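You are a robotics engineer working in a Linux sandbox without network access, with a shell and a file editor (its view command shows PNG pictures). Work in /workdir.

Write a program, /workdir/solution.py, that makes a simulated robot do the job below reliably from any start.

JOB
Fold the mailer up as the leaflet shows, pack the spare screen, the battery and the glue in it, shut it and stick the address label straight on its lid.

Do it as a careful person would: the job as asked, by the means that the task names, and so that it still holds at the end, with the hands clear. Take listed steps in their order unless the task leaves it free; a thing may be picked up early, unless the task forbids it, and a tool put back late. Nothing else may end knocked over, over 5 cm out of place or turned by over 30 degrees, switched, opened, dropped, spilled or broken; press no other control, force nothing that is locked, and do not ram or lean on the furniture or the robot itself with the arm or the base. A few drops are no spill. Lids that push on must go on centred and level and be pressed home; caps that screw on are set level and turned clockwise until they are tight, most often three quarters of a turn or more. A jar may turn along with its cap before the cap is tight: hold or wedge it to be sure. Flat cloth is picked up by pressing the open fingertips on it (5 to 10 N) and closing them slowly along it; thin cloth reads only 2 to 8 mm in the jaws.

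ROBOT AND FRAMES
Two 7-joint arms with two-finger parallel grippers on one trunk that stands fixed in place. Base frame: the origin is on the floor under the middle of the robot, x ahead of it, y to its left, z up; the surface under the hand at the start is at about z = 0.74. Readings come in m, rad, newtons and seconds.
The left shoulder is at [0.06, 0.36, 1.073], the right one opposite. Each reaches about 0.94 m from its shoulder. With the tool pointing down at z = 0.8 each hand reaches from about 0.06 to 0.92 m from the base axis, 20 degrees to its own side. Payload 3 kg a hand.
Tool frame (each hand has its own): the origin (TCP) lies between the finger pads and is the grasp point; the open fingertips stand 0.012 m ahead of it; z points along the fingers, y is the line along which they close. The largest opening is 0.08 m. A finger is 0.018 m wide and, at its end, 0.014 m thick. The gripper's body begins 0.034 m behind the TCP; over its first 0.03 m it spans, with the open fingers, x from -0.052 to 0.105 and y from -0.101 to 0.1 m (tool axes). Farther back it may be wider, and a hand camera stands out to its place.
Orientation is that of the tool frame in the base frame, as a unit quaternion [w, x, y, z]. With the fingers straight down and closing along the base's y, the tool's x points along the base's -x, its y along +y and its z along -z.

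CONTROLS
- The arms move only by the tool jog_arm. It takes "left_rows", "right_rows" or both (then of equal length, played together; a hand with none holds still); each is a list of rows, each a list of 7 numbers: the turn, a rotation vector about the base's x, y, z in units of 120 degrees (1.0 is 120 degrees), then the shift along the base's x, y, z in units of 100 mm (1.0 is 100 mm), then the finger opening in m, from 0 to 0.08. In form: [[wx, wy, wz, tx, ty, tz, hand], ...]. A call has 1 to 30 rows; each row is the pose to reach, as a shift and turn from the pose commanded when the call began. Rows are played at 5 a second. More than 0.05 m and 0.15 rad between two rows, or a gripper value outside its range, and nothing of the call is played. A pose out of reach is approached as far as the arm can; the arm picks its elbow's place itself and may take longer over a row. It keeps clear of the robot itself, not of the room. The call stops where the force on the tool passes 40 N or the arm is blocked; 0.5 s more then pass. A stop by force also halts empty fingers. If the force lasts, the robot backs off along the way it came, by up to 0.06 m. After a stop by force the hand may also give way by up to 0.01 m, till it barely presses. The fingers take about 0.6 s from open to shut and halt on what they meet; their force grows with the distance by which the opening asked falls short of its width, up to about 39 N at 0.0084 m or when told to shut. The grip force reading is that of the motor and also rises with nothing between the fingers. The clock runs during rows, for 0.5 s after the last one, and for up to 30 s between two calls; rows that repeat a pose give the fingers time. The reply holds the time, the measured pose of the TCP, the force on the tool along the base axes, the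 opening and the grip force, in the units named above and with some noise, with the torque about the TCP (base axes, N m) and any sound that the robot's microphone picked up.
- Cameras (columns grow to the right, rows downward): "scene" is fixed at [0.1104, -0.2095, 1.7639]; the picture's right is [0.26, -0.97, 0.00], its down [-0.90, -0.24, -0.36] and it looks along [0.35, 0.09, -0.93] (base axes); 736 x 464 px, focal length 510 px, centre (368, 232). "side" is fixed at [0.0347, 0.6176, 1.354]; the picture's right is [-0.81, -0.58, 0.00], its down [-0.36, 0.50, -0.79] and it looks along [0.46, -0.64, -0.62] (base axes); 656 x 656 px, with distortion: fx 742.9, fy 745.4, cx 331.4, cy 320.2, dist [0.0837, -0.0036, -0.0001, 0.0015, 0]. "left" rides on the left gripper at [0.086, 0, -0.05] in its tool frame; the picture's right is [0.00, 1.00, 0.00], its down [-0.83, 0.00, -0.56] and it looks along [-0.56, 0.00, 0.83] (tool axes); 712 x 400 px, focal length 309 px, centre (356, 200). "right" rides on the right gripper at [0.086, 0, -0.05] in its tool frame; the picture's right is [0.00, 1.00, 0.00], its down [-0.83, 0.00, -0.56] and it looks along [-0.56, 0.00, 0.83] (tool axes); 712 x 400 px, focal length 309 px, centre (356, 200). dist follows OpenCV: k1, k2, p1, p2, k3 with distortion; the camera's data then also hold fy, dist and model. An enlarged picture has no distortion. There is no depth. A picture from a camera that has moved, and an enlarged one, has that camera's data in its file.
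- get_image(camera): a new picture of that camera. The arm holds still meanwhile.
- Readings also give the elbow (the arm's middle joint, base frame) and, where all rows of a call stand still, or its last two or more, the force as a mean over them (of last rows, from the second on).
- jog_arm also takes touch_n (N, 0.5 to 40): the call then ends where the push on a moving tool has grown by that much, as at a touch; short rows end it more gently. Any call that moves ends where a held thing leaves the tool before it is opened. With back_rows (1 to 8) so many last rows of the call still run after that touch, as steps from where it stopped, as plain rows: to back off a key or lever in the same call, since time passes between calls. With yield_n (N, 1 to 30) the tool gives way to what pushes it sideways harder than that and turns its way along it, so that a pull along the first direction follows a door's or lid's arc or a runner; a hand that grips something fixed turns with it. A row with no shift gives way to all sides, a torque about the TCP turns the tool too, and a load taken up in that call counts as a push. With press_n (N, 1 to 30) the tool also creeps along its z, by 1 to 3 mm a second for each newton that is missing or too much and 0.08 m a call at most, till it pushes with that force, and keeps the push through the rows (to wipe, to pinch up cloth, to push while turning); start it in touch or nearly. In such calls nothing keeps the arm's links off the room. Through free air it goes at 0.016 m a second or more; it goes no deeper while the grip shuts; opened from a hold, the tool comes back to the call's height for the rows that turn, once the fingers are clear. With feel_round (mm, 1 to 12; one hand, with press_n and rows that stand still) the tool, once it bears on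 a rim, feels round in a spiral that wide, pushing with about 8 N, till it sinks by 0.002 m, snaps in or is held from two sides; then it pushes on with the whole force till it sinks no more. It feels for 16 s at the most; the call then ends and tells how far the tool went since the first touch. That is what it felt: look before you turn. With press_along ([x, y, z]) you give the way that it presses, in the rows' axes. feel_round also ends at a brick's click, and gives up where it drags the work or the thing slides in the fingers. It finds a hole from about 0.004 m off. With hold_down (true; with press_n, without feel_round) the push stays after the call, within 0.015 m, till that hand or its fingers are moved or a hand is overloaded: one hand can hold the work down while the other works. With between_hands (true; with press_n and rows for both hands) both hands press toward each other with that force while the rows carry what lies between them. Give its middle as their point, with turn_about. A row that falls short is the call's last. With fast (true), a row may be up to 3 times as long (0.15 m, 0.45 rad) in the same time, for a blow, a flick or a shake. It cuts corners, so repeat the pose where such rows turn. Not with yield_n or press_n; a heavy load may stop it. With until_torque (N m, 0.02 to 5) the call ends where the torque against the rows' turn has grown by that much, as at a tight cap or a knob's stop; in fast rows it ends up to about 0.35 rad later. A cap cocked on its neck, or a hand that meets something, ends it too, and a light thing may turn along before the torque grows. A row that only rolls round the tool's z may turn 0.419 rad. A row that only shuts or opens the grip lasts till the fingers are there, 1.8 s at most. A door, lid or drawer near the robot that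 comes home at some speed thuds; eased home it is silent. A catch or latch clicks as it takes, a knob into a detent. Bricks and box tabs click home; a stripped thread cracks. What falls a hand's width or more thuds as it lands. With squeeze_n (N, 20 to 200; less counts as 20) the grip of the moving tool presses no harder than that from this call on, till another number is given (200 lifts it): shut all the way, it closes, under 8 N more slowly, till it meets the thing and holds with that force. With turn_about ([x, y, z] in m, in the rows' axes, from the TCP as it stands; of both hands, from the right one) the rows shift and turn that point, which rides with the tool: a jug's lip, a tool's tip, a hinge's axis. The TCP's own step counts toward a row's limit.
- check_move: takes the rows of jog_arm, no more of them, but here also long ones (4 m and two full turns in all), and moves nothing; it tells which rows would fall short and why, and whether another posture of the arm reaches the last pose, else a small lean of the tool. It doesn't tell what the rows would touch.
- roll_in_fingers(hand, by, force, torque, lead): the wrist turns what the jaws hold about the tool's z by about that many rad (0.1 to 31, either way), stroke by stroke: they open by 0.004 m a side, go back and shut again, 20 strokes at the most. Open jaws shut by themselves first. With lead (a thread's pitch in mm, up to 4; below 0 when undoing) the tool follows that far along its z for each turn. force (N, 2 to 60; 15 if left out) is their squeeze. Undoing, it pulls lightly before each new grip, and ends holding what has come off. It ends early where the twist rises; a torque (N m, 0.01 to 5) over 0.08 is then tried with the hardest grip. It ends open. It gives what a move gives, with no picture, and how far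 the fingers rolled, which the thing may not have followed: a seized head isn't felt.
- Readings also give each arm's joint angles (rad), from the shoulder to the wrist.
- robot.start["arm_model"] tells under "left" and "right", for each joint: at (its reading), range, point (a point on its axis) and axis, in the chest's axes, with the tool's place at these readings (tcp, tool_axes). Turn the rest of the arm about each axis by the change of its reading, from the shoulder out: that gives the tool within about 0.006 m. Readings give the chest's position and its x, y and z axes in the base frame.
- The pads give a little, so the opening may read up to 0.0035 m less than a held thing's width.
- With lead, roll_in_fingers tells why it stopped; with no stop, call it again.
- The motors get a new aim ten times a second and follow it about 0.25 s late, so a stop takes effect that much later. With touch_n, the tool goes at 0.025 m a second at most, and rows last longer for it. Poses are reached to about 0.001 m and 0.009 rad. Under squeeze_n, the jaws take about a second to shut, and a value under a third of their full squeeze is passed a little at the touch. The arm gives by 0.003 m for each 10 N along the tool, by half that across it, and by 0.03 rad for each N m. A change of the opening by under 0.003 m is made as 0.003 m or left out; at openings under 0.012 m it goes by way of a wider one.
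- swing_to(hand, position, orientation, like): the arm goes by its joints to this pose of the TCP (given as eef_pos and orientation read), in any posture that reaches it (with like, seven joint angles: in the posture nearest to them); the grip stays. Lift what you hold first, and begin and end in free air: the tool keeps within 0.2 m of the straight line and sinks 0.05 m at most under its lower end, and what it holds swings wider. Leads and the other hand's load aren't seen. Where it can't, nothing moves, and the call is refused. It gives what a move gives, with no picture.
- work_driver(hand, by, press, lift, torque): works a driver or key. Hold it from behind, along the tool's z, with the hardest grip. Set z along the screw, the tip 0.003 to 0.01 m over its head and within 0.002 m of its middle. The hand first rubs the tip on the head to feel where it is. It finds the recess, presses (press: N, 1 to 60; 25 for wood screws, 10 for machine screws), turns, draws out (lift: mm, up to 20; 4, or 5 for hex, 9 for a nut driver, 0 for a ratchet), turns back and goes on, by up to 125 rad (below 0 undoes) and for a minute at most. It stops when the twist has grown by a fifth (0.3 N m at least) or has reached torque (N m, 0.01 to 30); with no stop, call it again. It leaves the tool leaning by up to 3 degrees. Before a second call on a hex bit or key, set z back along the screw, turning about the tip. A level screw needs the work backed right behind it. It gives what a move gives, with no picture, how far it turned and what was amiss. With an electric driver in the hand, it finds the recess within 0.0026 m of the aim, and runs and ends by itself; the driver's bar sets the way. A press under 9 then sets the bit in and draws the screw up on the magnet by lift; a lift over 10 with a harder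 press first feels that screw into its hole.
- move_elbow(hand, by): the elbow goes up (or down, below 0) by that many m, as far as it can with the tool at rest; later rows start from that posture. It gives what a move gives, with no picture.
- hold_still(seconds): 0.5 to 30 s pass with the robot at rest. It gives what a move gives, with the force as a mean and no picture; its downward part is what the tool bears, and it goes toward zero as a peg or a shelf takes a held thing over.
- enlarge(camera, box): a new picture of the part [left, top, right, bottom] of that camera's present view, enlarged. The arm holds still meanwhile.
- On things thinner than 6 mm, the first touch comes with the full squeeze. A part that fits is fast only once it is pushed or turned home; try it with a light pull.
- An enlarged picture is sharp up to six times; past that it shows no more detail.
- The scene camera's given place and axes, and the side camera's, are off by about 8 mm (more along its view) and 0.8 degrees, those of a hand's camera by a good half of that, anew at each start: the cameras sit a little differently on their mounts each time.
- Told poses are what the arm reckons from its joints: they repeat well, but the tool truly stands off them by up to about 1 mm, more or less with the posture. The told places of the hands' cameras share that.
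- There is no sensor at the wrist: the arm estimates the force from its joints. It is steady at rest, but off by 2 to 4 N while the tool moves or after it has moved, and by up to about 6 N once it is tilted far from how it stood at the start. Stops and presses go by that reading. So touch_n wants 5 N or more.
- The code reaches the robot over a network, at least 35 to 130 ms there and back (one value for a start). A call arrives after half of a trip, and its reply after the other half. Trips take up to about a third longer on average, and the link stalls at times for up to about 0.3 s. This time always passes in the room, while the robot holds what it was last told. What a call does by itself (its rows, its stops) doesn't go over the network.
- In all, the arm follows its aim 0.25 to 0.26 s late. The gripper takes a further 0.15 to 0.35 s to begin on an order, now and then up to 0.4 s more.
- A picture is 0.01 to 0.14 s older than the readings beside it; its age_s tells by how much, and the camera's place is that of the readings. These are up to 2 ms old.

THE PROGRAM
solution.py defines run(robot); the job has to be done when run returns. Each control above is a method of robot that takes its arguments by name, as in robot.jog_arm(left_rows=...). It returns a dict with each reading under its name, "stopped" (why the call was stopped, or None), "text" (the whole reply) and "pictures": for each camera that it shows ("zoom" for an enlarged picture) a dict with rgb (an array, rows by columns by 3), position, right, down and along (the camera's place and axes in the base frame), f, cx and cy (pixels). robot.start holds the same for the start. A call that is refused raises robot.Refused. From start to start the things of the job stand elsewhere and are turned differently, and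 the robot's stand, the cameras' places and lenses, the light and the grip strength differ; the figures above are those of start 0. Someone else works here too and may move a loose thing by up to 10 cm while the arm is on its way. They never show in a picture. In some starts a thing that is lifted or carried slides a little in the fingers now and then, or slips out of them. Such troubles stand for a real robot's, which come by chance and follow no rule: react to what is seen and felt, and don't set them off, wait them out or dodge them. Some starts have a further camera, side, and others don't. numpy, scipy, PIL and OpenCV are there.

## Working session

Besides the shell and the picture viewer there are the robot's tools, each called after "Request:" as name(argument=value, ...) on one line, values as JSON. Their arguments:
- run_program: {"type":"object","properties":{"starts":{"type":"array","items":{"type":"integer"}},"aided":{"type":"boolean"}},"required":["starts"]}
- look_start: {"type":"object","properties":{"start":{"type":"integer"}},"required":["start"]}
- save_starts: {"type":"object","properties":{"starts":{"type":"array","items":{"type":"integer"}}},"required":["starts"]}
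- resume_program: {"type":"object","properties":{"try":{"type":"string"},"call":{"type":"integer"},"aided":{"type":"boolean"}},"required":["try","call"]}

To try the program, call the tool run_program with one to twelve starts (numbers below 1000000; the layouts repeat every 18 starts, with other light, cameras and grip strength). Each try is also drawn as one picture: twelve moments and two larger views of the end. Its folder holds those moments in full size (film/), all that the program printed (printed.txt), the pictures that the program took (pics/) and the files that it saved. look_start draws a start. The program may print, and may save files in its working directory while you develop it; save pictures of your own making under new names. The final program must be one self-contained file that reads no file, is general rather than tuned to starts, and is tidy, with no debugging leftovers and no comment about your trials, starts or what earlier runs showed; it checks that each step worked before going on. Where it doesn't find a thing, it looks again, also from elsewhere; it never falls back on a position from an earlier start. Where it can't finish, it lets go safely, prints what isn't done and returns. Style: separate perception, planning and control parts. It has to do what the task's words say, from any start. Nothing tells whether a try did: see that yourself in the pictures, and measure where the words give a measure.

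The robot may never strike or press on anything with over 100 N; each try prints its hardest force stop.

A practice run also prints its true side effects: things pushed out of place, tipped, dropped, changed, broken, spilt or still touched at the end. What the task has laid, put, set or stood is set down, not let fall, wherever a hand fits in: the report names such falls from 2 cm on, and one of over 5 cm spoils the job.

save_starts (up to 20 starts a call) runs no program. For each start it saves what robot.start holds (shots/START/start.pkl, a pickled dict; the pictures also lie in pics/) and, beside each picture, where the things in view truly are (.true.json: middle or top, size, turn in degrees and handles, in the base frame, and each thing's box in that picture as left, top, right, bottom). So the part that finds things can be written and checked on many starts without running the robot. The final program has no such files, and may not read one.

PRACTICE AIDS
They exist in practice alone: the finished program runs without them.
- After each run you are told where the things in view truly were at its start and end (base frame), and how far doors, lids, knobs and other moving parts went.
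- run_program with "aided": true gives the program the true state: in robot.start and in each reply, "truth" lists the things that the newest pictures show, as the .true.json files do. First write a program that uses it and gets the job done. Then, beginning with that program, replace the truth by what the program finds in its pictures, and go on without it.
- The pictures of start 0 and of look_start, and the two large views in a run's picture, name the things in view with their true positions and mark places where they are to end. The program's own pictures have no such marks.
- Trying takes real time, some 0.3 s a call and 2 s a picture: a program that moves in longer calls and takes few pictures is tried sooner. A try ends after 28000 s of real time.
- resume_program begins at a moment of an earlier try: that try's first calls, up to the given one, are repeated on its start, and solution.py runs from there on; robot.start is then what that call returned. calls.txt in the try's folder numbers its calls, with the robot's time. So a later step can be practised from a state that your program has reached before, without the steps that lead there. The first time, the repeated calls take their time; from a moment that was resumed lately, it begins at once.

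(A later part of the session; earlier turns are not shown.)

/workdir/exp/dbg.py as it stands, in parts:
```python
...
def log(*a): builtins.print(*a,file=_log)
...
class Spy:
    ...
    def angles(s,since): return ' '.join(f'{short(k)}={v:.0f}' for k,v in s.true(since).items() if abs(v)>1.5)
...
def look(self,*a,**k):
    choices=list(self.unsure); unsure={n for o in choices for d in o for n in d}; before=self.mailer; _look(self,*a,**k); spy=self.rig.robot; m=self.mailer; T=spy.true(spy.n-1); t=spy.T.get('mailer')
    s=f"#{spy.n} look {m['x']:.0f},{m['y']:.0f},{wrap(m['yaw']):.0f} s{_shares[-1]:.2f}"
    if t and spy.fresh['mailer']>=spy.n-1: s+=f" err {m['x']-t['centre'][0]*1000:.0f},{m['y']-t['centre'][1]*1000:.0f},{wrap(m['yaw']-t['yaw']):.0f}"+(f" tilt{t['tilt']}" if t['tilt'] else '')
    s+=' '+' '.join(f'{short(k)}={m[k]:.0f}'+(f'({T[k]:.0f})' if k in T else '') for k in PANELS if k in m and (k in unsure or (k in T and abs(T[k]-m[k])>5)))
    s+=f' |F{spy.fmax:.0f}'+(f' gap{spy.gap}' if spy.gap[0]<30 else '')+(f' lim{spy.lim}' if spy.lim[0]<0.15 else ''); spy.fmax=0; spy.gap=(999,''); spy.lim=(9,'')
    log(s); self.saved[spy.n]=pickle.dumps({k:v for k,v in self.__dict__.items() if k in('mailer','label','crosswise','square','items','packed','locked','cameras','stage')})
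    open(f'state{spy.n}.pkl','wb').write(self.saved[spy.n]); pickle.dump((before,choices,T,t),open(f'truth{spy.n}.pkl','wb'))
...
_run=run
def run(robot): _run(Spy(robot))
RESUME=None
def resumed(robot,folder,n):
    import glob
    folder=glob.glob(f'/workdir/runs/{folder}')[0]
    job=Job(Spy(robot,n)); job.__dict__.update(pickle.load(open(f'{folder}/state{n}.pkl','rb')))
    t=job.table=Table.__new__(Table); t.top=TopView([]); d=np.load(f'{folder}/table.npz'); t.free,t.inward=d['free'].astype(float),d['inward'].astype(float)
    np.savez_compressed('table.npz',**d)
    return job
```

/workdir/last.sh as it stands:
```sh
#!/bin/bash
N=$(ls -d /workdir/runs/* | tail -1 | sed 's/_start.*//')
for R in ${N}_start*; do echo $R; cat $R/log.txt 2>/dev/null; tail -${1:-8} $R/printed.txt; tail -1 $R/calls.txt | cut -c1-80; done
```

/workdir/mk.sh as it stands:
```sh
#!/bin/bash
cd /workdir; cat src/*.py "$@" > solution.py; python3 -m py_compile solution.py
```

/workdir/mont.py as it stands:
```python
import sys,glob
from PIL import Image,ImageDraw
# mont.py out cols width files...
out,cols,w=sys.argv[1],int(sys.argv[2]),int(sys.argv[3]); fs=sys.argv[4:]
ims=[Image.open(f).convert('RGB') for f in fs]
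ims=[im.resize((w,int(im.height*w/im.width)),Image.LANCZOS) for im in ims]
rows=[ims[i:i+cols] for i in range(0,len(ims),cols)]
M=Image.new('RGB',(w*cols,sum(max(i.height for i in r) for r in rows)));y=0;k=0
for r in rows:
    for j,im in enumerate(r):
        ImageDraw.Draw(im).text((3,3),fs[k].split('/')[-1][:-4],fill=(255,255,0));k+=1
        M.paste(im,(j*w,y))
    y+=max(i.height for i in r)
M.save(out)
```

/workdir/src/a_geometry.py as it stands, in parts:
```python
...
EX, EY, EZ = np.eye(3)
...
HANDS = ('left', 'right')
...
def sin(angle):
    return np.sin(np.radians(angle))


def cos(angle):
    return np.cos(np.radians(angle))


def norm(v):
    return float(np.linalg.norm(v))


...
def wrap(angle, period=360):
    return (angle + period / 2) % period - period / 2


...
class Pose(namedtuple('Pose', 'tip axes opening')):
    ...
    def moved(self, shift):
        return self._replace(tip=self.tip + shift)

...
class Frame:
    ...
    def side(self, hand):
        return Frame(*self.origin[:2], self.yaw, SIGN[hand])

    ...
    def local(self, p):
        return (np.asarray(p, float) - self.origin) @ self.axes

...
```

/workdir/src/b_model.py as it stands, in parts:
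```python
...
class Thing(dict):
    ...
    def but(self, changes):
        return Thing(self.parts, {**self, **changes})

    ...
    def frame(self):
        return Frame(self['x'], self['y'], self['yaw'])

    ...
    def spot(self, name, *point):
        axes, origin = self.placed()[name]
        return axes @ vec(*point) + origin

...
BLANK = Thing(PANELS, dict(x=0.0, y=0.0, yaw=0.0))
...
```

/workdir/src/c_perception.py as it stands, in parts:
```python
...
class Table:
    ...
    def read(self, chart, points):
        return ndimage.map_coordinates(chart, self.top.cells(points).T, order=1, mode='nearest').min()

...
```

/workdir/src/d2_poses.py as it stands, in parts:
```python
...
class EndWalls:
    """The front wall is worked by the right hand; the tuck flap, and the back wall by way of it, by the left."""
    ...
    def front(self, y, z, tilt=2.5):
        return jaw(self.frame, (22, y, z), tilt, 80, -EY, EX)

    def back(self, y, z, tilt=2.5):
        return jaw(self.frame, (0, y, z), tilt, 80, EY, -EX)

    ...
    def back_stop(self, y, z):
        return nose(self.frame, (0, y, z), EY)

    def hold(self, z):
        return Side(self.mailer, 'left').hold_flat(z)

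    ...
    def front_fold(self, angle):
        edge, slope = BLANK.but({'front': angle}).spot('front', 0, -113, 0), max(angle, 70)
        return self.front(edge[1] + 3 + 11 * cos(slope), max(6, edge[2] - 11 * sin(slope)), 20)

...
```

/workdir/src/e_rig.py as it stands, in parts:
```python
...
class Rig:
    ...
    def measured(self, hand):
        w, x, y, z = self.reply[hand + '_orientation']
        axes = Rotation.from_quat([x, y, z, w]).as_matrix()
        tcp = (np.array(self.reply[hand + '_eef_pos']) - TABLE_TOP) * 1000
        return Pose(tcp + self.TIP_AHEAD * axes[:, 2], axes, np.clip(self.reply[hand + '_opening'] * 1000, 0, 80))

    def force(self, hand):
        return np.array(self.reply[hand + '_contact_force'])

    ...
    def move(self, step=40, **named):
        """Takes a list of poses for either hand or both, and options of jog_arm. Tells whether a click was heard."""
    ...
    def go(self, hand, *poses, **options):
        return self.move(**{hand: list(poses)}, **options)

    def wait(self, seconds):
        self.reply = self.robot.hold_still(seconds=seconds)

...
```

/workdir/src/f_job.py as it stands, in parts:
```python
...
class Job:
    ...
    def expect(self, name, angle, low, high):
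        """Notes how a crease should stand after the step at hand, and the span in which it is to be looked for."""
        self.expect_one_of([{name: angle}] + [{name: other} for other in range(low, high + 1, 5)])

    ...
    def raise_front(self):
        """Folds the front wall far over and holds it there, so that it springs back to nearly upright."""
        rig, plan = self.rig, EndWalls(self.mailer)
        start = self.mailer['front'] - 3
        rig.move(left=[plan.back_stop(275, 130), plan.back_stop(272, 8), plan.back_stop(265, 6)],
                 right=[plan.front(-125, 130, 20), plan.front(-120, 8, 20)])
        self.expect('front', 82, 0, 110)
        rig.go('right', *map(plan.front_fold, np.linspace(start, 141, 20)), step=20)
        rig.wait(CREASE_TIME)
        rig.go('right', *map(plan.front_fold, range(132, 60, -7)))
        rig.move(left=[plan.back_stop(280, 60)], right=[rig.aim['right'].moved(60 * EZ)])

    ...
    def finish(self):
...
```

```bash
cd /workdir; cat >> exp/dbg.py <<'EOF'
def tell(job,tag=''):
    rig=job.rig; spy=rig.robot; f=job.mailer.frame; t=spy.T['mailer']
    log(f'#{spy.n}',tag,*[f'{h[0]}e{f.local(rig.measured(h).tip)-f.local(rig.aim[h].tip)}F{f.axes.T@rig.force(h)}' for h in HANDS if norm(rig.force(h))>3.5],
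        f"box{f.local(np.array(t['centre'])*1000-(0,0,740))}y{wrap(t['yaw']-f.yaw):.0f}t{t['tilt']}",spy.angles(spy.n),f'gap{spy.gap}' if spy.gap[0]<40 else ''); spy.gap=(999,'')
EOF
sed -i 's/^def run(robot): _run(Spy(robot))/def run(robot): guarded(lambda: _run(Spy(robot)))/' exp/dbg.py
cat >> exp/dbg.py <<'EOF'
def guarded(f):
    try: f()
    except Trouble as e: log('TROUBLE',e)
EOF
cat > exp/r1.py <<'EOF'
def main(robot):
    job=resumed(robot,'099_start14',70); rig=job.rig; plan=EndWalls(job.mailer)
    rig.move(left=[plan.hold(150),plan.hold(8)],right=[plan.front(-125,130,30),plan.front(-120,8,30)])
    rig.go('left',plan.hold(-4),step=3); tell(job)
    def fold(a):
        tilt=np.interp(a,(30,80),(30,20))
        edge, slope = BLANK.but({'front': a}).spot('front', 0, -113, 0), max(a, 90-tilt)
        return plan.front(edge[1] + 11 * cos(slope), max(6, edge[2] - 11 * sin(slope)), tilt)
    for a,b in ((15,25),(25,40),(40,60),(60,90),(90,120),(120,141)):
        rig.go('right',*map(fold,np.linspace(a,b,5)),step=20); tell(job,b)
    rig.wait(15); tell(job)
    rig.go('right',*map(fold,range(132,60,-7))); tell(job)
    rig.move(left=[plan.hold(60)],right=[rig.aim['right'].moved(60*EZ)])
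    job.expect('front',82,0,110); job.look()
    plan=EndWalls(job.mailer)
    rig.move(left=[plan.back(280, 130, 22), plan.back(276, 7, 22)], right=[plan.hold(150), plan.hold(8)])
    rig.go('right', plan.hold(-4), step=3); tell(job)
    for a,b in ((-2,10),(10,30),(30,60),(60,90),(90,105),(105,120),(120,130),(130,140)):
        rig.go('left',*map(plan.back_fold,np.linspace(a,b,6))); tell(job,b)
def run(robot): guarded(lambda: main(robot))
EOF
./mk.sh exp/dbg.py exp/r1.py
```

```text
(no output)
```

Request:
resume_program(try="099_start14", call=70, aided=true)

```text
start 14: the program ran to its end; ended at 191 s after 25 calls; force stops 0; side effects: order mailer flap is still touched; order mailer left inner is still touched; picture: runs/100_start14/film.png
truly, at the start (base frame, m): mailer middle [0.449, 0.106, 0.741], turned -86.0 degrees; spare screen middle [0.583, 0.398, 0.748], turned -55.0 degrees; mailer inside top [0.453, 0.106, 0.743], turned -86.0 degrees; battery middle [0.48, 0.523, 0.748], turned -6.0 degrees; glue middle [0.7, 0.265, 0.749], turned -145.0 degrees; address label middle [0.588, -0.326, 0.815], turned -82.0 degrees; mailer left inner wall middle [0.435, 0.297, 0.741], turned to -0.0 degrees (shut 90.0, open 0.0); label feeder middle [0.628, -0.32, 0.777], turned -82.0 degrees; mailer right lid wing middle [0.616, 0.017, 0.741], turned to 0.0 degrees (shut 90.0, open 0.0); mailer left wall top middle [0.437, 0.262, 0.741], turned to -0.0 degrees (shut 90.0, open 0.0); mailer right back ear middle [0.536, 0.005, 0.741], turned to 0.0 degrees (shut 90.0, open 0.0); mailer left outer wall middle [0.44, 0.226, 0.741], turned to -0.0 degrees (shut 90.0, open 0.0); mailer right inner wall middle [0.463, -0.086, 0.741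], turned to -0.0 degrees (shut 90.0, open 0.0); mailer left back ear middle [0.521, 0.217, 0.741], turned to 0.0 degrees (shut 90.0, open 0.0); mailer right wall top middle [0.46, -0.051, 0.741], turned to -0.0 degrees (shut 90.0, open 0.0); mailer right outer wall middle [0.457, -0.015, 0.741], turned to -0.0 degrees (shut 90.0, open 0.0)
truly, at the end (base frame, m): mailer middle [0.569, 0.022, 0.742], turned -2.0 degrees; spare screen middle [0.58, 0.66, 0.748], turned 0.0 degrees; mailer inside top [0.569, 0.026, 0.743], turned -2.0 degrees; battery middle [0.48, 0.523, 0.748], turned -6.0 degrees; glue middle [0.442, 0.66, 0.749], turned 0.0 degrees; address label middle [0.588, -0.326, 0.815], turned -82.0 degrees; mailer left inner wall middle [0.377, 0.028, 0.741], turned to 0.0 degrees (shut 90.0, open 0.0); mailer left wall top middle [0.412, 0.027, 0.741], turned to -0.2 degrees (shut 90.0, open 0.0); mailer tuck flap middle [0.565, -0.086, 0.84], turned to 17.1 degrees (shut 90.0, open 0.0); mailer left outer wall middle [0.448, 0.026, 0.742], turned to -0.0 degrees (shut 90.0, open 0.0); mailer left back ear middle [0.463, 0.052, 0.763], turned to -1.8 degrees (shut 90.0, open 0.0); mailer left front ear middle [0.461, -0.029, 0.772], turned to -1.1 degrees (shut 90.0, open 0.0); mailer left lid wing middle [0.467, -0.014, 0.81], turned to 0.7 degrees (shut 90.0, open 0.0); mailer lid middle [0.567, -0.017, 0.81], turned to 13.4 degrees (shut 90.0, open 0.0); mailer front wall middle [0.567, -0.032, 0.773], turned to 81.6 degrees (shut 90.0, open 0.0); mailer right lid wing middle [0.668, -0.02, 0.81], turned to 0.0 degrees (shut 90.0, open 0.0)
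truly, parts that move: mailer left inner wall turns from 90 (shut) to 0 (open) degrees: -0 at the start, -0 to 1 on the way, 0 at the end; mailer right lid wing turns from 90 (shut) to 0 (open) degrees: 0 at the start, 0 to 0 on the way, 0 at the end; mailer left wall top turns from 90 (shut) to 0 (open) degrees: -0 at the start, -0.3 to 0.6 on the way, -0.2 at the end; mailer right back ear turns from 90 (shut) to 0 (open) degrees: 0 at the start, 0 to 0 on the way, 0 at the end; mailer left outer wall turns from 90 (shut) to 0 (open) degrees: -0 at the start, -0.6 to 0.9 on the way, -0 at the end; mailer right inner wall turns from 90 (shut) to 0 (open) degrees: -0 at the start, -0 to -0 on the way, -0 at the end; mailer left back ear turns from 90 (shut) to 0 (open) degrees: 0 at the start, -1.8 to 1 on the way, -1.8 at the end; mailer right wall top turns from 90 (shut) to 0 (open) degrees: -0 at the start, -0 to 0.4 on the way, 0.3 at the end
```

```bash
cd /workdir; ./last.sh 3
```

```text
/workdir/runs/100_start14
#73  le[ 0. -0.  7.]F[-1.  4. 22.] box[-0.  0.  2.]y0t0 F=17 
#74 25 le[ 0. -0.  7.]F[-1.  4. 22.] re[-0. -0.  1.]F[ 0. -4. -1.] box[-0.  0.  3.]y0t1 F=24 
#75 40 le[ 1. -0.  7.]F[-0.  4. 22.] re[-0. -1. -0.]F[-0. -4.  2.] box[-0.  2.  6.]y0t2 F=36 
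#76 60 le[1. 0. 7.]F[-0.  4. 22.] box[-0.  3.  4.]y1t1 F=56 
#77 90 le[1. 0. 7.]F[-1.  4. 22.] re[-0. -0.  0.]F[ 2. -5.  2.] box[-0.  3.  2.]y1t0 F=86 
#78 120 le[1. 0. 7.]F[-1.  3. 22.] re[-1.  0.  1.]F[-1. -2.  3.] box[-0.  3.  2.]y1t0 F=117 gap(38, 'l7/l6#78')
#79 141 le[ 1. -0.  7.]F[-1.  3. 22.] re[-1. -0.  3.]F[-1. -3.  5.] box[-0.  3.  1.]y1t0 F=137 gap(30, 'l6/blade#79')
#80  le[ 1. -0.  7.]F[-0.  4. 22.] re[-1.  0.  2.]F[-0. -2.  4.] box[-0.  3.  1.]y1t0 F=137 Rfe=-4 Lfe=-4 gap(29, 'l6/blade#80')
#81  le[ 1. -0.  7.]F[-0.  3. 21.] box[-0.  3.  2.]y1t0 F=82 
#85 look 570,22,-2 s0.78 err 1,-1,0 F=83(82) |F23
#87  re[-0.  1.  7.]F[-1. -6. 20.] box[-1.  1.  2.]y-0t0 T=14 
#88 10 re[-0.  1.  7.]F[-1. -5. 19.] box[-1. -0.  2.]y-0t0 T=19 LID=8 B=8 
#89 30 re[-0.  1.  7.]F[-2. -5. 20.] box[-1. -0.  3.]y-0t0 T=22 LID=14 B=24 
#90 60 le[0. 1. 0.]F[-2.  2.  2.] re[-0.  1.  7.]F[-1. -5. 20.] box[-1. -0.  2.]y-0t0 T=22 LID=13 B=55 
#91 90 re[-0.  1.  7.]F[-1. -4. 19.] box[-1. -0.  2.]y-0t0 T=20 LID=11 B=87 
#92 105 le[0. 0. 0.]F[-1.  3.  3.] re[-0.  1.  7.]F[-1. -4. 19.] box[-1. -0.  2.]y-0t0 T=19 F=82 LID=10 
#93 120 le[-0.  0. -0.]F[-3.  2.  2.] re[-0.  1.  7.]F[-0. -4. 19.] box[-1. -0.  2.]y-0t0 T=18 F=82 LID=9 
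#94 130 re[-0.  1.  7.]F[-1. -4. 19.] box[-1. -0.  2.]y-0t0 T=18 F=82 LID=8 
#95 140 re[-0.  1.  7.]F[-1. -4. 20.] box[-1. -0.  2.]y-0t0 T=17 F=82 LID=13 Lbe=-2 gap(39, 'blade/fore#95')
95 191.3 s jog_arm
```

```bash
cd /workdir; python3 - <<'EOF'
s=open('src/d2_poses.py').read()
s=s.replace('''        edge, slope = BLANK.but({'front': angle}).spot('front', 0, -113, 0), max(angle, 70)
        return self.front(edge[1] + 3 + 11 * cos(slope), max(6, edge[2] - 11 * sin(slope)), 20)''','''        tilt = np.interp(angle, (30, 80), (30, 20))
        edge, slope = BLANK.but({'front': angle}).spot('front', 0, -113, 0), max(angle, 90 - tilt)
        return self.front(edge[1] + 11 * cos(slope), max(6, edge[2] - 11 * sin(slope)), tilt)''')
open('src/d2_poses.py','w').write(s)
s=open('src/f_job.py').read()
s=s.replace('''        rig.move(left=[plan.back_stop(275, 130), plan.back_stop(272, 8), plan.back_stop(265, 6)],
                 right=[plan.front(-125, 130, 20), plan.front(-120, 8, 20)])
''','''        rig.move(left=[plan.hold(150), plan.hold(8)], right=[plan.front(-125, 130, 30), plan.front(-120, 8, 30)])
        rig.go('left', plan.hold(-3), step=3)
''')
s=s.replace("rig.move(left=[plan.back_stop(280, 60)], right=[rig.aim['right'].moved(60 * EZ)])","rig.move(left=[plan.hold(60)], right=[rig.aim['right'].moved(60 * EZ)])")
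s=s.replace("rig.go('right', plan.hold(-4), step=3)","rig.go('right', plan.hold(-3), step=3)")
open('src/f_job.py','w').write(s)
EOF
cat > res.sh <<'EOF'
#!/bin/bash
# res.sh folder n 'python statements'
cd /workdir; cat > exp/r1.py <<EOT
def main(robot):
    job=resumed(robot,'$1',$2); rig=job.rig
    ${3:-job.fold(); job.finish()}
def run(robot): guarded(lambda: main(robot))
EOT
./mk.sh exp/dbg.py exp/r1.py
EOF
chmod +x res.sh; ./res.sh 100_start14 85 "job.achieve('back up', job.crosswise, job.folded(65, 'back'), job.raise_back); job.fold(); job.finish()"
```

```text
(no output)
```

Request:
resume_program(try="100_start14", call=85, aided=true)

```text
start 14: the program ran to its end; ended at 446 s after 83 calls; force stops 1, the hardest at 43 N; side effects: order mailer flap is still touched; order mailer right side is still touched; order mailer right inner is still touched; picture: runs/101_start14/film.png
truly, at the start (base frame, m): mailer middle [0.449, 0.106, 0.741], turned -86.0 degrees; spare screen middle [0.583, 0.398, 0.748], turned -55.0 degrees; mailer inside top [0.453, 0.106, 0.743], turned -86.0 degrees; battery middle [0.48, 0.523, 0.748], turned -6.0 degrees; glue middle [0.7, 0.265, 0.749], turned -145.0 degrees; address label middle [0.588, -0.326, 0.815], turned -82.0 degrees; mailer left inner wall middle [0.435, 0.297, 0.741], turned to -0.0 degrees (shut 90.0, open 0.0); label feeder middle [0.628, -0.32, 0.777], turned -82.0 degrees; mailer right lid wing middle [0.616, 0.017, 0.741], turned to 0.0 degrees (shut 90.0, open 0.0); mailer left wall top middle [0.437, 0.262, 0.741], turned to -0.0 degrees (shut 90.0, open 0.0); mailer right back ear middle [0.536, 0.005, 0.741], turned to 0.0 degrees (shut 90.0, open 0.0);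 mailer left outer wall middle [0.44, 0.226, 0.741], turned to -0.0 degrees (shut 90.0, open 0.0); mailer right inner wall middle [0.463, -0.086, 0.741], turned to -0.0 degrees (shut 90.0, open 0.0); mailer left back ear middle [0.521, 0.217, 0.741], turned to 0.0 degrees (shut 90.0, open 0.0); mailer right wall top middle [0.46, -0.051, 0.741], turned to -0.0 degrees (shut 90.0, open 0.0); mailer right outer wall middle [0.457, -0.015, 0.741], turned to -0.0 degrees (shut 90.0, open 0.0)
truly, at the end (base frame, m): mailer middle [0.463, 0.033, 0.742], turned -100.0 degrees; spare screen middle [0.58, 0.66, 0.748], turned 0.0 degrees; mailer inside top [0.467, 0.032, 0.744], turned -100.0 degrees; battery middle [0.48, 0.523, 0.748], turned -6.0 degrees; glue middle [0.442, 0.66, 0.749], turned 0.0 degrees; address label middle [0.588, -0.326, 0.815], turned -82.0 degrees; mailer right inner wall middle [0.448, -0.048, 0.778], turned to 117.0 degrees (shut 90.0, open 0.0); mailer right outer wall middle [0.447, -0.054, 0.774], turned to 90.4 degrees (shut 90.0, open 0.0); mailer right front ear middle [0.417, -0.045, 0.775], turned to 90.0 degrees (shut 90.0, open 0.0); mailer right wall top middle [0.447, -0.051, 0.808], turned to 62.7 degrees (shut 90.0, open 0.0); mailer right back ear middle [0.479, -0.057, 0.775], turned to 90.0 degrees (shut 90.0, open 0.0); mailer tuck flap middle [0.503, 0.024, 0.924], turned to 37.4 degrees (shut 90.0, open 0.0); mailer front wall middle [0.411, 0.042, 0.774], turned to 83.3 degrees (shut 90.0, open 0.0); mailer right lid wing middle [0.502, -0.077, 0.853], turned to 0.0 degrees (shut 90.0, open 0.0); mailer back wall middle [0.515, 0.023, 0.775], turned to 82.0 degrees (shut 90.0, open 0.0); mailer left lid wing middle [0.538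, 0.121, 0.854], turned to 0.6 degrees (shut 90.0, open 0.0)
truly, parts that move: mailer left inner wall turns from 90 (shut) to 0 (open) degrees: -0 at the start, -0 to 73.6 on the way, 43.4 at the end; mailer right lid wing turns from 90 (shut) to 0 (open) degrees: 0 at the start, 0 to 0 on the way, 0 at the end; mailer left wall top turns from 90 (shut) to 0 (open) degrees: -0 at the start, -0.5 to 6.6 on the way, 4.5 at the end; mailer right back ear turns from 90 (shut) to 0 (open) degrees: 0 at the start, -1.2 to 121.3 on the way, 90 at the end; mailer left outer wall turns from 90 (shut) to 0 (open) degrees: -0 at the start, -0.2 to 88.1 on the way, 86.8 at the end; mailer right inner wall turns from 90 (shut) to 0 (open) degrees: -0 at the start, -0 to 128.8 on the way, 117 at the end; mailer left back ear turns from 90 (shut) to 0 (open) degrees: 0 at the start, -3.3 to 121.2 on the way, 87.9 at the end; mailer right wall top turns from 90 (shut) to 0 (open) degrees: -0 at the start, -0.5 to 62.7 on the way, 62.7 at the end
```

```bash
cd /workdir; ./last.sh 3
```

```text
/workdir/runs/101_start14
#86 raise_back
#95 look 570,21,-2 s0.65 err 2,-1,0 B=81(80) LID=-3(1) |F18 lim(-0.0, 'lq7#87')
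#95 fold
#95 carry_by_wall
#103 look 450,40,-90 s0.63 err 1,-1,0  |F3
#103 fold_front_ear left
#112 look 451,40,-90 s0.65 err 1,0,0 Lfe=77(76) |F22 lim(0.11, 'lq5#106')
#112 fold_back_ear left
#125 look 453,40,-90 s0.68 err 1,0,-0 Lbe=74(72) |F23 lim(-0.0, 'lq5#120')
#125 fold_front_ear right
#134 look 454,40,-90 s0.69 err 1,0,-0 Rfe=88(79) |F22
#134 fold_back_ear right
#147 look 455,41,-90 s0.68 err 0,1,0 Rfe=88(79) Rbe=75(72) |F24
#147 crease_linings
#154 look 456,41,-90 s0.64 err 1,-0,0 Liw=23(22) Riw=25(22) Rfe=88(79) |F24
#154 lock_right_side
#154 raise_sides
#163 press_lining_home right
  #168 STOP stopped in row 1 (right hand): the force on the tool passed its limit at 43 N (the readings are from after the stop); the commande
TROUBLE a move was stopped: stopped in row 1 (right hand): the force on the tool passed its limit at 43 N (the readings are from after the stop); the commanded pose is now the measured one
168 446.2 s jog_arm
```

```bash
cd /workdir; cat >> exp/dbg.py <<'EOF'
def traced(job):
    move=job.rig.move
    def m(*a,**k):
        try: return move(*a,**k)
        finally: tell(job,' '.join(f'{h[0]}{job.mailer.frame.side(h).local(k[h][-1].tip)}' for h in HANDS if h in k))
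    job.rig.move=m
EOF
./res.sh 101_start14 154 "traced(job); job.lock_right_side(); job.look()"; grep -l "F pushed" runs/*/log.txt; cat runs/07[0-9]*/log.txt | grep -A22 "F pushed" | head -0; for f in $(grep -l "F pushed" runs/*/log.txt); do cut -c1-230 $f; done
```

```text
runs/073_start14/log.txt
runs/076_start14/log.txt
runs/077_start14/log.txt
runs/080_start14/log.txt
#2 front |box 0,1,2 y-86 t0 Riw=120 Row=90 Rtop=53 Rfe=90 Rbe=90 F=75 Lfe=77 B=69 T=15 Low=45 [r Row:-1 Rtop:-0 Riw:0 slab/Rtop:1 slab/Riw:1]
#3 F pushed |l e-0,-1,1 F-4,-3,4 |box 1,10,1 y-92 t0 Low=43 [l F:-2] [r Row:-1 Riw:0 Rtop:0 slab/Rtop:1 slab/Riw:1]
#4 F released |box -1,6,2 y-89 t0  [r Riw:-0 Row:0 Rtop:1 slab/Riw:2 slab/Rtop:2]
#5 back |box -1,1,2 y-86 t0  [r Riw:-1 Row:0 Rtop:0 slab/Rtop:1 slab/Riw:2]
#6 90 |box -1,0,2 y-85 t0 B=73 [l T:-10] [r Riw:-0 Row:0 Rtop:0 slab/Rtop:2 slab/Riw:2]
#7 70 |box -0,-1,2 y-84 t0 T=17 [l T:-9] [r Row:-1 Rtop:-1 Riw:0 slab/Riw:2 slab/Rtop:2]
#8 55 |box -0,-3,2 y-83 t1 T=19 [l T:-4] [r Row:-1 Rtop:-1 Riw:0 slab/Rtop:2 slab/Riw:2]
#9 42 |l e-0,-0,0 F-3,-0,2 |box -1,-5,3 y-81 t1  [r Riw:-1 Row:-0 Rtop:-0 slab/Rtop:2 slab/Riw:2]
#10 32 |l e-0,-0,1 F-3,-1,3 |box -2,-8,3 y-80 t1 Rtop=55 [r Riw:-1 Row:-0 Rtop:-0]
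#11 B released |box -0,-2,2 y-84 t0 T=15 [l T:-6] [r Rtop:-1 Row:-1 Riw:0 slab/Rtop:2 slab/Riw:2]
#12 (26, 0.0129, 2.4) |box 1,1,1 y-86 t0 Rtop=54 [l T:-9] [r slab/Rtop:-0 slab/Riw:-0 Riw:-0 Row:-0 Rtop:0]
#13 (22, 0.0129, 1.9) |r e0,0,4 F3,-3,12 |box 1,1,1 y-86 t0  [l T:-9] [r slab/Rtop:-1 slab/Riw:-1 Riw:-0 Row:-0 Rtop:0]
#14 (19, 0.0129, 3.0) |r e-0,0,7 F4,-6,19 |box 1,1,1 y-86 t0  [l T:-9] [r slab/Rtop:-1 slab/Riw:-1 Row:-0 Riw:-0 Rtop:0]
#15 (16, 0.0133, 3.8) |r e-0,0,10 F6,-7,26 |box 1,1,1 y-86 t0 Riw=118 Rtop=56 [l T:-9] [r slab/Rtop:-1 slab/Riw:-1 Row:-0 Riw:-0 Rtop:0]
#16 (13, 0.0133, 4.0) |r e-0,0,13 F6,-7,34 |box 1,1,1 y-86 t0 Riw=116 Rtop=58 [l T:-9] [r slab/Rtop:-1 slab/Riw:-1 Row:-0 Rtop:-0 Riw:0]
#18 released |r e-0,1,1 F-0,0,5 |box 3,2,1 y-86 t0 Riw=112 Rtop=49 [l T:-8] [r slab/Riw:-1 slab/Rtop:-1 Riw:-0]
#2 left off |box 0,0,1 y-86 t0 Ltop=4 Riw=126 Row=88 Rtop=8 Liw=46 Rfe=89 Low=87 Rbe=89 Lfe=88 Lbe=88 F=75 B=69 T=15 [r Row:-0 Riw:0]
#3 front |r e0,-1,0 F3,-1,4 |box 0,0,1 y-86 t0 Low=43 Lfe=77 [r Row:-0 Riw:0] [arms blade/blade:25]
#4 F pushed |l e1,-1,-0 F-3,-2,3 |r e1,-1,0 F3,0,3 |box 0,1,1 y-87 t0 F=81 [l F:-1] [r Row:-0 Riw:0] [arms blade/blade:21]
#5 F pushed |l e0,-0,-0 F-3,-3,3 |box -1,2,1 y-88 t0 Lfe=80 F=86 [l F:-1] [r Row:-0 Riw:0] [arms blade/blade:21]
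#6 F pushed |l e1,0,-0 F-3,-2,2 |box -1,3,1 y-88 t0 Lfe=85 F=90 [l F:-1] [r Row:-0 Riw:0] [arms blade/blade:19]
#7 F released |box -1,3,1 y-88 t0 Lfe=81 F=86 [r Row:-0 Riw:0] [arms blade/blade:23]
#8 back |box -1,1,1 y-87 t0  [r Row:-0 Riw:0]
#9 90 |box -1,-1,2 y-86 t0 T=17 LID=7 [l T:-5] [r Row:-0 Riw:0]
#10 70 |l e1,0,-1 F-3,-2,3 |box -0,-3,1 y-84 t0 B=73 LID=9 [l T:-3] [r Row:-1 Riw:0]
#11 55 |box -0,-6,2 y-83 t0 Riw=128 B=80 LID=4 [l T:-2] [r Row:-1 Riw:1]
#12 42 |box -1,-6,1 y-82 t0 B=83 [l T:-2] [r Row:0 Riw:1]
#13 pinch |r e0,-1,1 F6,-5,14 |box 2,-9,1 y-85 t0 Riw=126 Row=90 Rtop=47 [l T:-0] [r Row:-1 Riw:-0 Rtop:-0]
#14 (26, 0.011, 10.2) |r e1,-1,5 F6,-3,15 |box 2,-9,1 y-85 t0 Riw=124 Rtop=52 [l T:-0] [r Row:-1 Rtop:-1 Riw:0]
#15 (22, 0.0106, 6.6) |r e1,-0,5 F6,-2,13 |box 2,-9,1 y-85 t0 Riw=121 Rtop=56 [l T:-0] [r slab/Rtop:-1 slab/Riw:-1 Row:-1 Rtop:-1 Riw:0]
#16 (19, 0.0106, 7.1) |r e1,-0,8 F7,-3,21 |box 2,-9,1 y-85 t0  [l T:-0] [r slab/Rtop:-1 slab/Riw:-1 Row:-1 Rtop:-1 Riw:0]
#17 (16, 0.011, 8.4) |r e1,-0,11 F7,-4,27 |box 2,-9,2 y-85 t0 Riw=114 Rtop=64 [l T:-0] [r Row:-1 Rtop:-1 slab/Rtop:-1 slab/Riw:-1 Riw:0]
#18 (13, 0.011, 8.7) |r e1,-0,13 F8,-5,33 |box 2,-9,2 y-85 t0 Riw=108 Rtop=70 [l T:-0] [r Row:-1 Rtop:-1 slab/Rtop:-1 slab/Riw:-1 Riw:0 slab/Row:2]
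#20 released |r e0,-1,1 F1,1,3 |box 1,-11,1 y-84 t0 Riw=106 Rtop=60 LID=2 [l T:-3] [r slab/Rtop:-1 slab/Riw:-1 Riw:1]
#2 loose |box 0,0,1 y-86 t0 Ltop=4 Rtop=10 Riw=112 Liw=60 Row=90 Rfe=90 Low=86 Rbe=90 Lfe=88 Lbe=88 F=76 B=70 T=15 [l Low:-0 Liw:0] [r Row:0 Riw:1]
#3 left off |box -2,0,1 y-86 t0 Riw=115 Liw=46 Row=88 [r Riw:0 Row:1]
#4 front |box -3,0,1 y-86 t0 Rtop=8 Riw=116 Row=85 Rfe=88 Low=43 Rbe=87 Lfe=77 [r Row:0 Riw:0] [arms blade/blade:39]
#5 F pushed |l e0,-0,1 F-2,-3,4 |box -4,3,1 y-88 t0 Lfe=87 F=92 [l F:-2] [r Riw:0 Row:1] [arms blade/blade:30]
#6 F released |box -4,3,1 y-88 t0 Lfe=80 F=86 [r Row:0 Riw:1] [arms blade/blade:37]
#7 back |box -5,2,1 y-88 t0 Riw=118 Row=83 [r Row:1 Riw:1]
#8 70 |r e-0,-1,1 F1,-1,4 |box -4,-1,1 y-85 t0 B=72 T=19 LID=11 [l T:-3] [r Row:0 Riw:1]
#9 42 |box -4,-6,2 y-83 t1 LID=19 [l T:-0] [r Riw:0 Row:1]
#10 32 |l e0,0,0 F-3,-1,2 |box -5,-8,3 y-81 t1 LID=21 [l T:0] [r Riw:0 Row:1]
#11 22 |box -5,-11,3 y-79 t1 Row=85 LID=24 [l T:1] [r Riw:0 Row:1]
     > the right wrist leant on something, up to 4 N
#12 pinch |r e-2,1,4 F-0,2,8 |box -0,-18,1 y-85 t0 Rtop=52 Riw=123 Row=90 Rfe=90 Rbe=90 B=80 T=17 LID=15 [l T:0] [r wrist/T:-13 Row:-0 Riw:-0 Rtop:-0]
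#14 (26, 0.0103, 2.7) |r e-0,-0,2 F2,1,5 |box 1,-18,1 y-85 t0 Rtop=58 Riw=120 [l T:-0] [r wrist/T:-12 Row:-1 Rtop:-0 Riw:0]
#16 (22, 0.0103, 3.2) |r e-0,-0,3 F4,-0,9 |box 1,-18,1 y-85 t0  [l T:-0] [r wrist/T:-12 Row:-1 slab/Rtop:-0 slab/Riw:-0 Rtop:-0 Riw:0]
#18 (19, 0.0106, 3.7) |r e-0,0,5 F4,-2,15 |box 1,-18,1 y-85 t0 Rtop=64 Riw=114 B=82 LID=12 [l T:0] [r wrist/T:-12 Row:-1 Rtop:-1 slab/Rtop:-0 slab/Riw:-0 Riw:0]
#20 (16, 0.0106, 4.7) |r e-0,0,8 F3,-2,20 |box 1,-18,2 y-85 t0 Rtop=70 Riw=109 [l T:1] [r wrist/T:-13 Rtop:-1 Row:-1 slab/Rtop:-0 slab/Riw:-0 Riw:0 wrist/LID:2 wrist/Rwing:2]
#22 (13, 0.0106, 5.0) |r e-1,1,11 F5,-3,26 |box -0,-17,2 y-85 t0  [l T:-0] [r wrist/T:-12 Riw:-0 slab/Rtop:-0 slab/Riw:-0 Row:-0 Rtop:-0]
#24 (13, 0.0106, 4.2) |r e-1,1,11 F6,-3,25 |box -0,-17,1 y-85 t0  [l T:-0] [r wrist/T:-13 Row:-0 Rtop:-0 Riw:-0 slab/Rtop:-0 slab/Riw:-0 wrist/LID:2]
#25 held |r e-1,1,11 F4,-2,24 |box -1,-17,1 y-85 t0  [l T:0] [r wrist/T:-13 Riw:-1 slab/Rtop:-0 slab/Riw:-0 Row:0 Rtop:0 wrist/LID:1 wrist/Rwing:1 slab/Row:2]
#27 released |box 5,-19,1 y-84 t0 Rtop=56 Riw=104 Row=89 [r wrist/T:-16 wrist/LID:-0 Riw:-0 wrist/Rwing:0 slab/Rtop:0 slab/Riw:0]
#2 lifted |l e0,0,0 F-2,-3,2 |box 1,-6,1 y-86 t0 Liw=68 Riw=68 Ltop=14 Rtop=14 Low=30 Row=30 Lfe=77 Rfe=78 Rbe=74 Lbe=73 F=79 B=74 T=15 [l Liw:1] [r Riw:1]
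#3 up |l e-1,0,1 F-3,-2,4 |box 1,-5,1 y-86 t0 Liw=73 Riw=72 Ltop=6 Rtop=6 Low=87 Row=89 Lfe=88 Rfe=89 Rbe=89 Lbe=88 F=76 B=71 [l Liw:-0 Low:0] [r Row:0 Riw:1]
#5 loose |box 2,-5,1 y-86 t0 Liw=59 Riw=116 Ltop=5 Rtop=10 [l Liw:0 Low:0] [r Row:-1 Rtop:0 Riw:0]
#6 left off |box -0,-6,1 y-86 t0 Liw=42 Riw=118 B=69 [r Row:-0 Riw:0 Rtop:0]
#7 front |r e1,0,1 F1,-4,2 |box -1,-7,1 y-86 t0 Riw=120 Rtop=8 Low=43 Row=87 Lfe=77 [l F:-1] [r Row:-1 Rtop:-1 Riw:0] [arms l6/blade:45]
#8 F pushed |l e-1,-0,1 F-3,-3,4 |box -1,1,1 y-90 t0 Riw=122 Low=41 Lfe=87 F=92 [l F:-1] [r Row:-0 Rtop:-0 Riw:1]
#9 F released |box -2,1,1 y-90 t0 Lfe=80 F=86 [r Row:-0 Rtop:-0 Riw:0] [arms l6/blade:45]
#10 back |box -3,-1,1 y-89 t0 Rbe=88 [r Rtop:-1 Row:-0 Riw:0]
#11 70 |box -1,-4,1 y-87 t0 B=78 [l T:-9] [r Rtop:-1 Row:-1 Riw:0]
#12 45 |box -2,-5,1 y-86 t0 B=85 LID=4 [l T:-2] [r Row:-0 Rtop:-0 Riw:1]
#13 32 |box -3,-7,2 y-85 t0 B=87 LID=5 [l T:-1] [r Rtop:0 Row:0 Riw:0]
#15 ('pinch', 0.0103, 8.1) |r e-1,1,5 F0,0,11 |box -0,-6,2 y-84 t0 Rtop=55 Row=90 Rbe=90 [l T:-1] [r Row:-0 Rtop:-0 Riw:-0]
#16 (22, 0.0099, 6.5) |r e1,0,5 F4,-3,16 |box 2,-6,2 y-84 t0 Riw=120 Rtop=59 [l T:-1] [r slab/Rtop:-1 slab/Riw:-1 Row:-1 Rtop:-1 Riw:0]
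#17 (16, 0.0099, 7.8) |r e1,1,10 F4,-5,24 |box 2,-6,2 y-84 t0 Riw=107 Rtop=73 [l T:-1] [r Row:-1 Rtop:-1 slab/Riw:-1 slab/Rtop:-1 Riw:0 slab/Row:2]
     > heard: click
#18 (13, 0.0099, 7.3) |r e1,1,11 F6,-6,30 |box 1,-6,2 y-84 t0 Riw=90 Rtop=90 [r Riw:-1 Row:-0 Rtop:-0 slab/Riw:-0 slab/Rtop:-0 slab/Row:-0 slab/Rfe:1]
#19 released |box 0,-9,1 y-83 t0 Rtop=88 LID=2 [l T:-2]
#21 stop |box 0,0,1 y-83 t0  [r Row:1]
#22 claw |box 0,0,1 y-83 t0 Ltop=1 Low=28 Lfe=77 F=88 [r Row:1]
STOP 23 stopped in row 10 (left hand): the force on the tool passed its limit at 45 N (the readings are from after the stop); the commanded pose is now the measured one
#23 ABORT |l e0,0,0 F-5,-1,4 |r e9,1,1 F3,-1,1 |box 15,3,15 y-83 t9 Liw=44 Riw=93 Rtop=87 Low=58 Lfe=85 Lbe=85 [l Liw:-10] [r Row:-3 Rfe:-1]
```

Request:
resume_program(try="101_start14", call=154, aided=true)

```text
start 14: the program ran to its end; ended at 447 s after 15 calls; force stops 1, the hardest at 42 N; side effects: order mailer flap is still touched; order mailer right side is still touched; order mailer right inner is still touched; order mailer right roll is still touched; picture: runs/102_start14/film.png
truly, at the start (base frame, m): mailer middle [0.449, 0.106, 0.741], turned -86.0 degrees; spare screen middle [0.583, 0.398, 0.748], turned -55.0 degrees; mailer inside top [0.453, 0.106, 0.743], turned -86.0 degrees; battery middle [0.48, 0.523, 0.748], turned -6.0 degrees; glue middle [0.7, 0.265, 0.749], turned -145.0 degrees; address label middle [0.588, -0.326, 0.815], turned -82.0 degrees; mailer left inner wall middle [0.435, 0.297, 0.741], turned to -0.0 degrees (shut 90.0, open 0.0); label feeder middle [0.628, -0.32, 0.777], turned -82.0 degrees; mailer right lid wing middle [0.616, 0.017, 0.741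], turned to 0.0 degrees (shut 90.0, open 0.0); mailer left wall top middle [0.437, 0.262, 0.741], turned to -0.0 degrees (shut 90.0, open 0.0); mailer right back ear middle [0.536, 0.005, 0.741], turned to 0.0 degrees (shut 90.0, open 0.0); mailer left outer wall middle [0.44, 0.226, 0.741], turned to -0.0 degrees (shut 90.0, open 0.0); mailer right inner wall middle [0.463, -0.086, 0.741], turned to -0.0 degrees (shut 90.0, open 0.0); mailer left back ear middle [0.521, 0.217, 0.741], turned to 0.0 degrees (shut 90.0, open 0.0); mailer right wall top middle [0.46, -0.051, 0.741], turned to -0.0 degrees (shut 90.0, open 0.0); mailer right outer wall middle [0.457, -0.015, 0.741], turned to -0.0 degrees (shut 90.0, open 0.0)
truly, at the end (base frame, m): mailer middle [0.462, 0.034, 0.742], turned -100.0 degrees; spare screen middle [0.58, 0.66, 0.748], turned 0.0 degrees; mailer inside top [0.466, 0.034, 0.744], turned -100.0 degrees; battery middle [0.48, 0.523, 0.748], turned -6.0 degrees; glue middle [0.442, 0.66, 0.749], turned 0.0 degrees; address label middle [0.588, -0.326, 0.815], turned -82.0 degrees; mailer right inner wall middle [0.448, -0.047, 0.778], turned to 117.8 degrees (shut 90.0, open 0.0); mailer right outer wall middle [0.447, -0.053, 0.774], turned to 90.4 degrees (shut 90.0, open 0.0); mailer right front ear middle [0.417, -0.044, 0.775], turned to 90.0 degrees (shut 90.0, open 0.0); mailer right wall top middle [0.448, -0.05, 0.808], turned to 61.9 degrees (shut 90.0, open 0.0); mailer right back ear middle [0.48, -0.055, 0.775], turned to 90.0 degrees (shut 90.0, open 0.0); mailer tuck flap middle [0.504, 0.025, 0.924], turned to 39.5 degrees (shut 90.0, open 0.0); mailer front wall middle [0.41, 0.043, 0.774], turned to 83.2 degrees (shut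 90.0, open 0.0); mailer right lid wing middle [0.504, -0.076, 0.852], turned to 0.0 degrees (shut 90.0, open 0.0); mailer back wall middle [0.516, 0.025, 0.774], turned to 80.9 degrees (shut 90.0, open 0.0); mailer left lid wing middle [0.538, 0.122, 0.854], turned to 0.6 degrees (shut 90.0, open 0.0)
truly, parts that move: mailer left inner wall turns from 90 (shut) to 0 (open) degrees: -0 at the start, -0 to 72.4 on the way, 42.8 at the end; mailer right lid wing turns from 90 (shut) to 0 (open) degrees: 0 at the start, 0 to 0 on the way, 0 at the end; mailer left wall top turns from 90 (shut) to 0 (open) degrees: -0 at the start, -0.5 to 6.2 on the way, 4.4 at the end; mailer right back ear turns from 90 (shut) to 0 (open) degrees: 0 at the start, -1.2 to 121.3 on the way, 90 at the end; mailer left outer wall turns from 90 (shut) to 0 (open) degrees: -0 at the start, -0.1 to 88.7 on the way, 87.8 at the end; mailer right inner wall turns from 90 (shut) to 0 (open) degrees: -0 at the start, -0 to 128.1 on the way, 117.8 at the end; mailer left back ear turns from 90 (shut) to 0 (open) degrees: 0 at the start, -3.3 to 121.2 on the way, 88.4 at the end; mailer right wall top turns from 90 (shut) to 0 (open) degrees: -0 at the start, -0.5 to 61.9 on the way, 61.9 at the end
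```

```bash
cd /workdir; ./last.sh 3
```

```text
/workdir/runs/102_start14
#155 lock_right_side
#155 raise_sides
#156 l[238.  -3.   8.] r[238.  -3.   8.] box[-0. -1.  1.]y-0t0 Lbe=71 Rbe=72 Rfe=79 Lfe=76 Riw=22 Liw=22 
#157 l[ 74. -12.  65.] r[ 74. -12.  65.] le[ 0. -0.  1.]F[-3. -3.  1.] box[ 1. -7.  1.]y-0t0 Lbe=89 Rbe=89 Rfe=89 Lfe=89 Riw=72 Liw=72 Ltop=6 Rtop=7 Low=89 Row=90 
#158 l[ 77. -12.  70.] le[-0. -0.  0.]F[-3. -1.  2.] box[ 1. -7.  1.]y-0t0 Lbe=88 Rbe=90 Rfe=90 Lfe=89 Riw=71 Liw=58 Ltop=4 Rtop=7 Low=88 Row=90 
#159 r[ 72. -12.  51.] le[-0. -0.  0.]F[-3. -0.  2.] box[ 1. -7.  1.]y-0t0 Lbe=88 Rbe=89 Rfe=89 Lfe=89 Riw=117 Liw=58 Ltop=4 Rtop=9 Low=88 Row=90 
#160 l[192. -12. 159.] box[-1. -8.  1.]y-0t0 Rbe=89 Rfe=89 Riw=119 Liw=43 Rtop=9 Row=88 F=74 B=67 
#161 l[  55. -133.   50.] le[ 0. -0.  0.]F[-1. -3.  6.] box[-2. -8.  2.]y-0t0 Rbe=88 Rfe=88 Lfe=76 Riw=121 Rtop=8 Row=87 F=75 B=67 
#162 l[  55. -128.   50.] box[-3. -1.  1.]y-4t0 Rbe=88 Rfe=89 Lfe=78 Riw=123 Rtop=7 Row=86 F=84 B=67 
#163 l[ 45. 143. 198.] le[-2.  2.  2.]F[-4.  2.  7.] box[ 2. -1.  2.]y-7t1 T=19 Rbe=90 Rfe=90 Riw=123 Rtop=6 Row=90 F=83 B=66 
#164 l[ 45.  45. 200.] le[-3.  3.  3.]F[-7.  2.  7.] re[ 2. -1. -1.]F[ 8. -5.  1.] box[ 5. 11.  3.]y-14t1 T=42 Rbe=96 Rfe=99 Riw=125 Rtop=7 Row=91 F=83 B=80 
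#164 press_lining_home right
#165 r[ 85. -12.  31.] le[-2.  2.  2.]F[-6.  0.  6.] re[-1. -1.  4.]F[ 4. -4. 13.] box[ 7. 10.  3.]y-14t1 T=43 Rbe=90 Rfe=90 Riw=128 Rtop=37 Row=90 F=83 B=81 
#167 r[ 85. -12.  22.] le[-2.  2.  2.]F[-6.  0.  5.] re[ 3. -0.  7.]F[13. -2. 17.] box[ 6. 11.  3.]y-13t1 T=43 Rbe=90 Rfe=90 Riw=121 Rtop=58 Row=90 F=83 B=81 
#168 r[ 85. -12.  16.] le[-2.  2.  2.]F[-7.  0.  6.] re[ 3.  0. 11.]F[18. -6. 29.] box[ 6. 11.  3.]y-13t1 T=43 Rbe=90 Rfe=90 Riw=119 Rtop=60 Row=90 F=83 B=81 
  #169 STOP stopped in row 1 (right hand): the force on the tool passed its limit at 42 N (the readings are from after the stop); the commande
#169 r[ 85. -12.  13.] le[-4.  5.  5.]F[-5. -1.  7.] re[0. 0. 0.]F[ 8. -2.  1.] box[7. 6. 2.]y-10t0 T=40 Rbe=90 Rfe=90 Riw=118 Rtop=62 Row=90 F=83 B=81 
TROUBLE a move was stopped: stopped in row 1 (right hand): the force on the tool passed its limit at 42 N (the readings are from after the stop); the commanded pose is now the measured one
169 447.2 s jog_arm
```

```bash
cd /workdir; ls runs/102_start14/film; python3 mont.py /tmp/m.png 2 736 $(ls runs/102_start14/film/* | sed -n '6p;8p;9p;11p')
```

```text
00_171s.png
01_185s.png
02_213s.png
03_225s.png
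04_253s.png
05_268s.png
06_304s.png
07_321s.png
08_365s.png
09_388s.png
10_433s.png
11_447s.png
```

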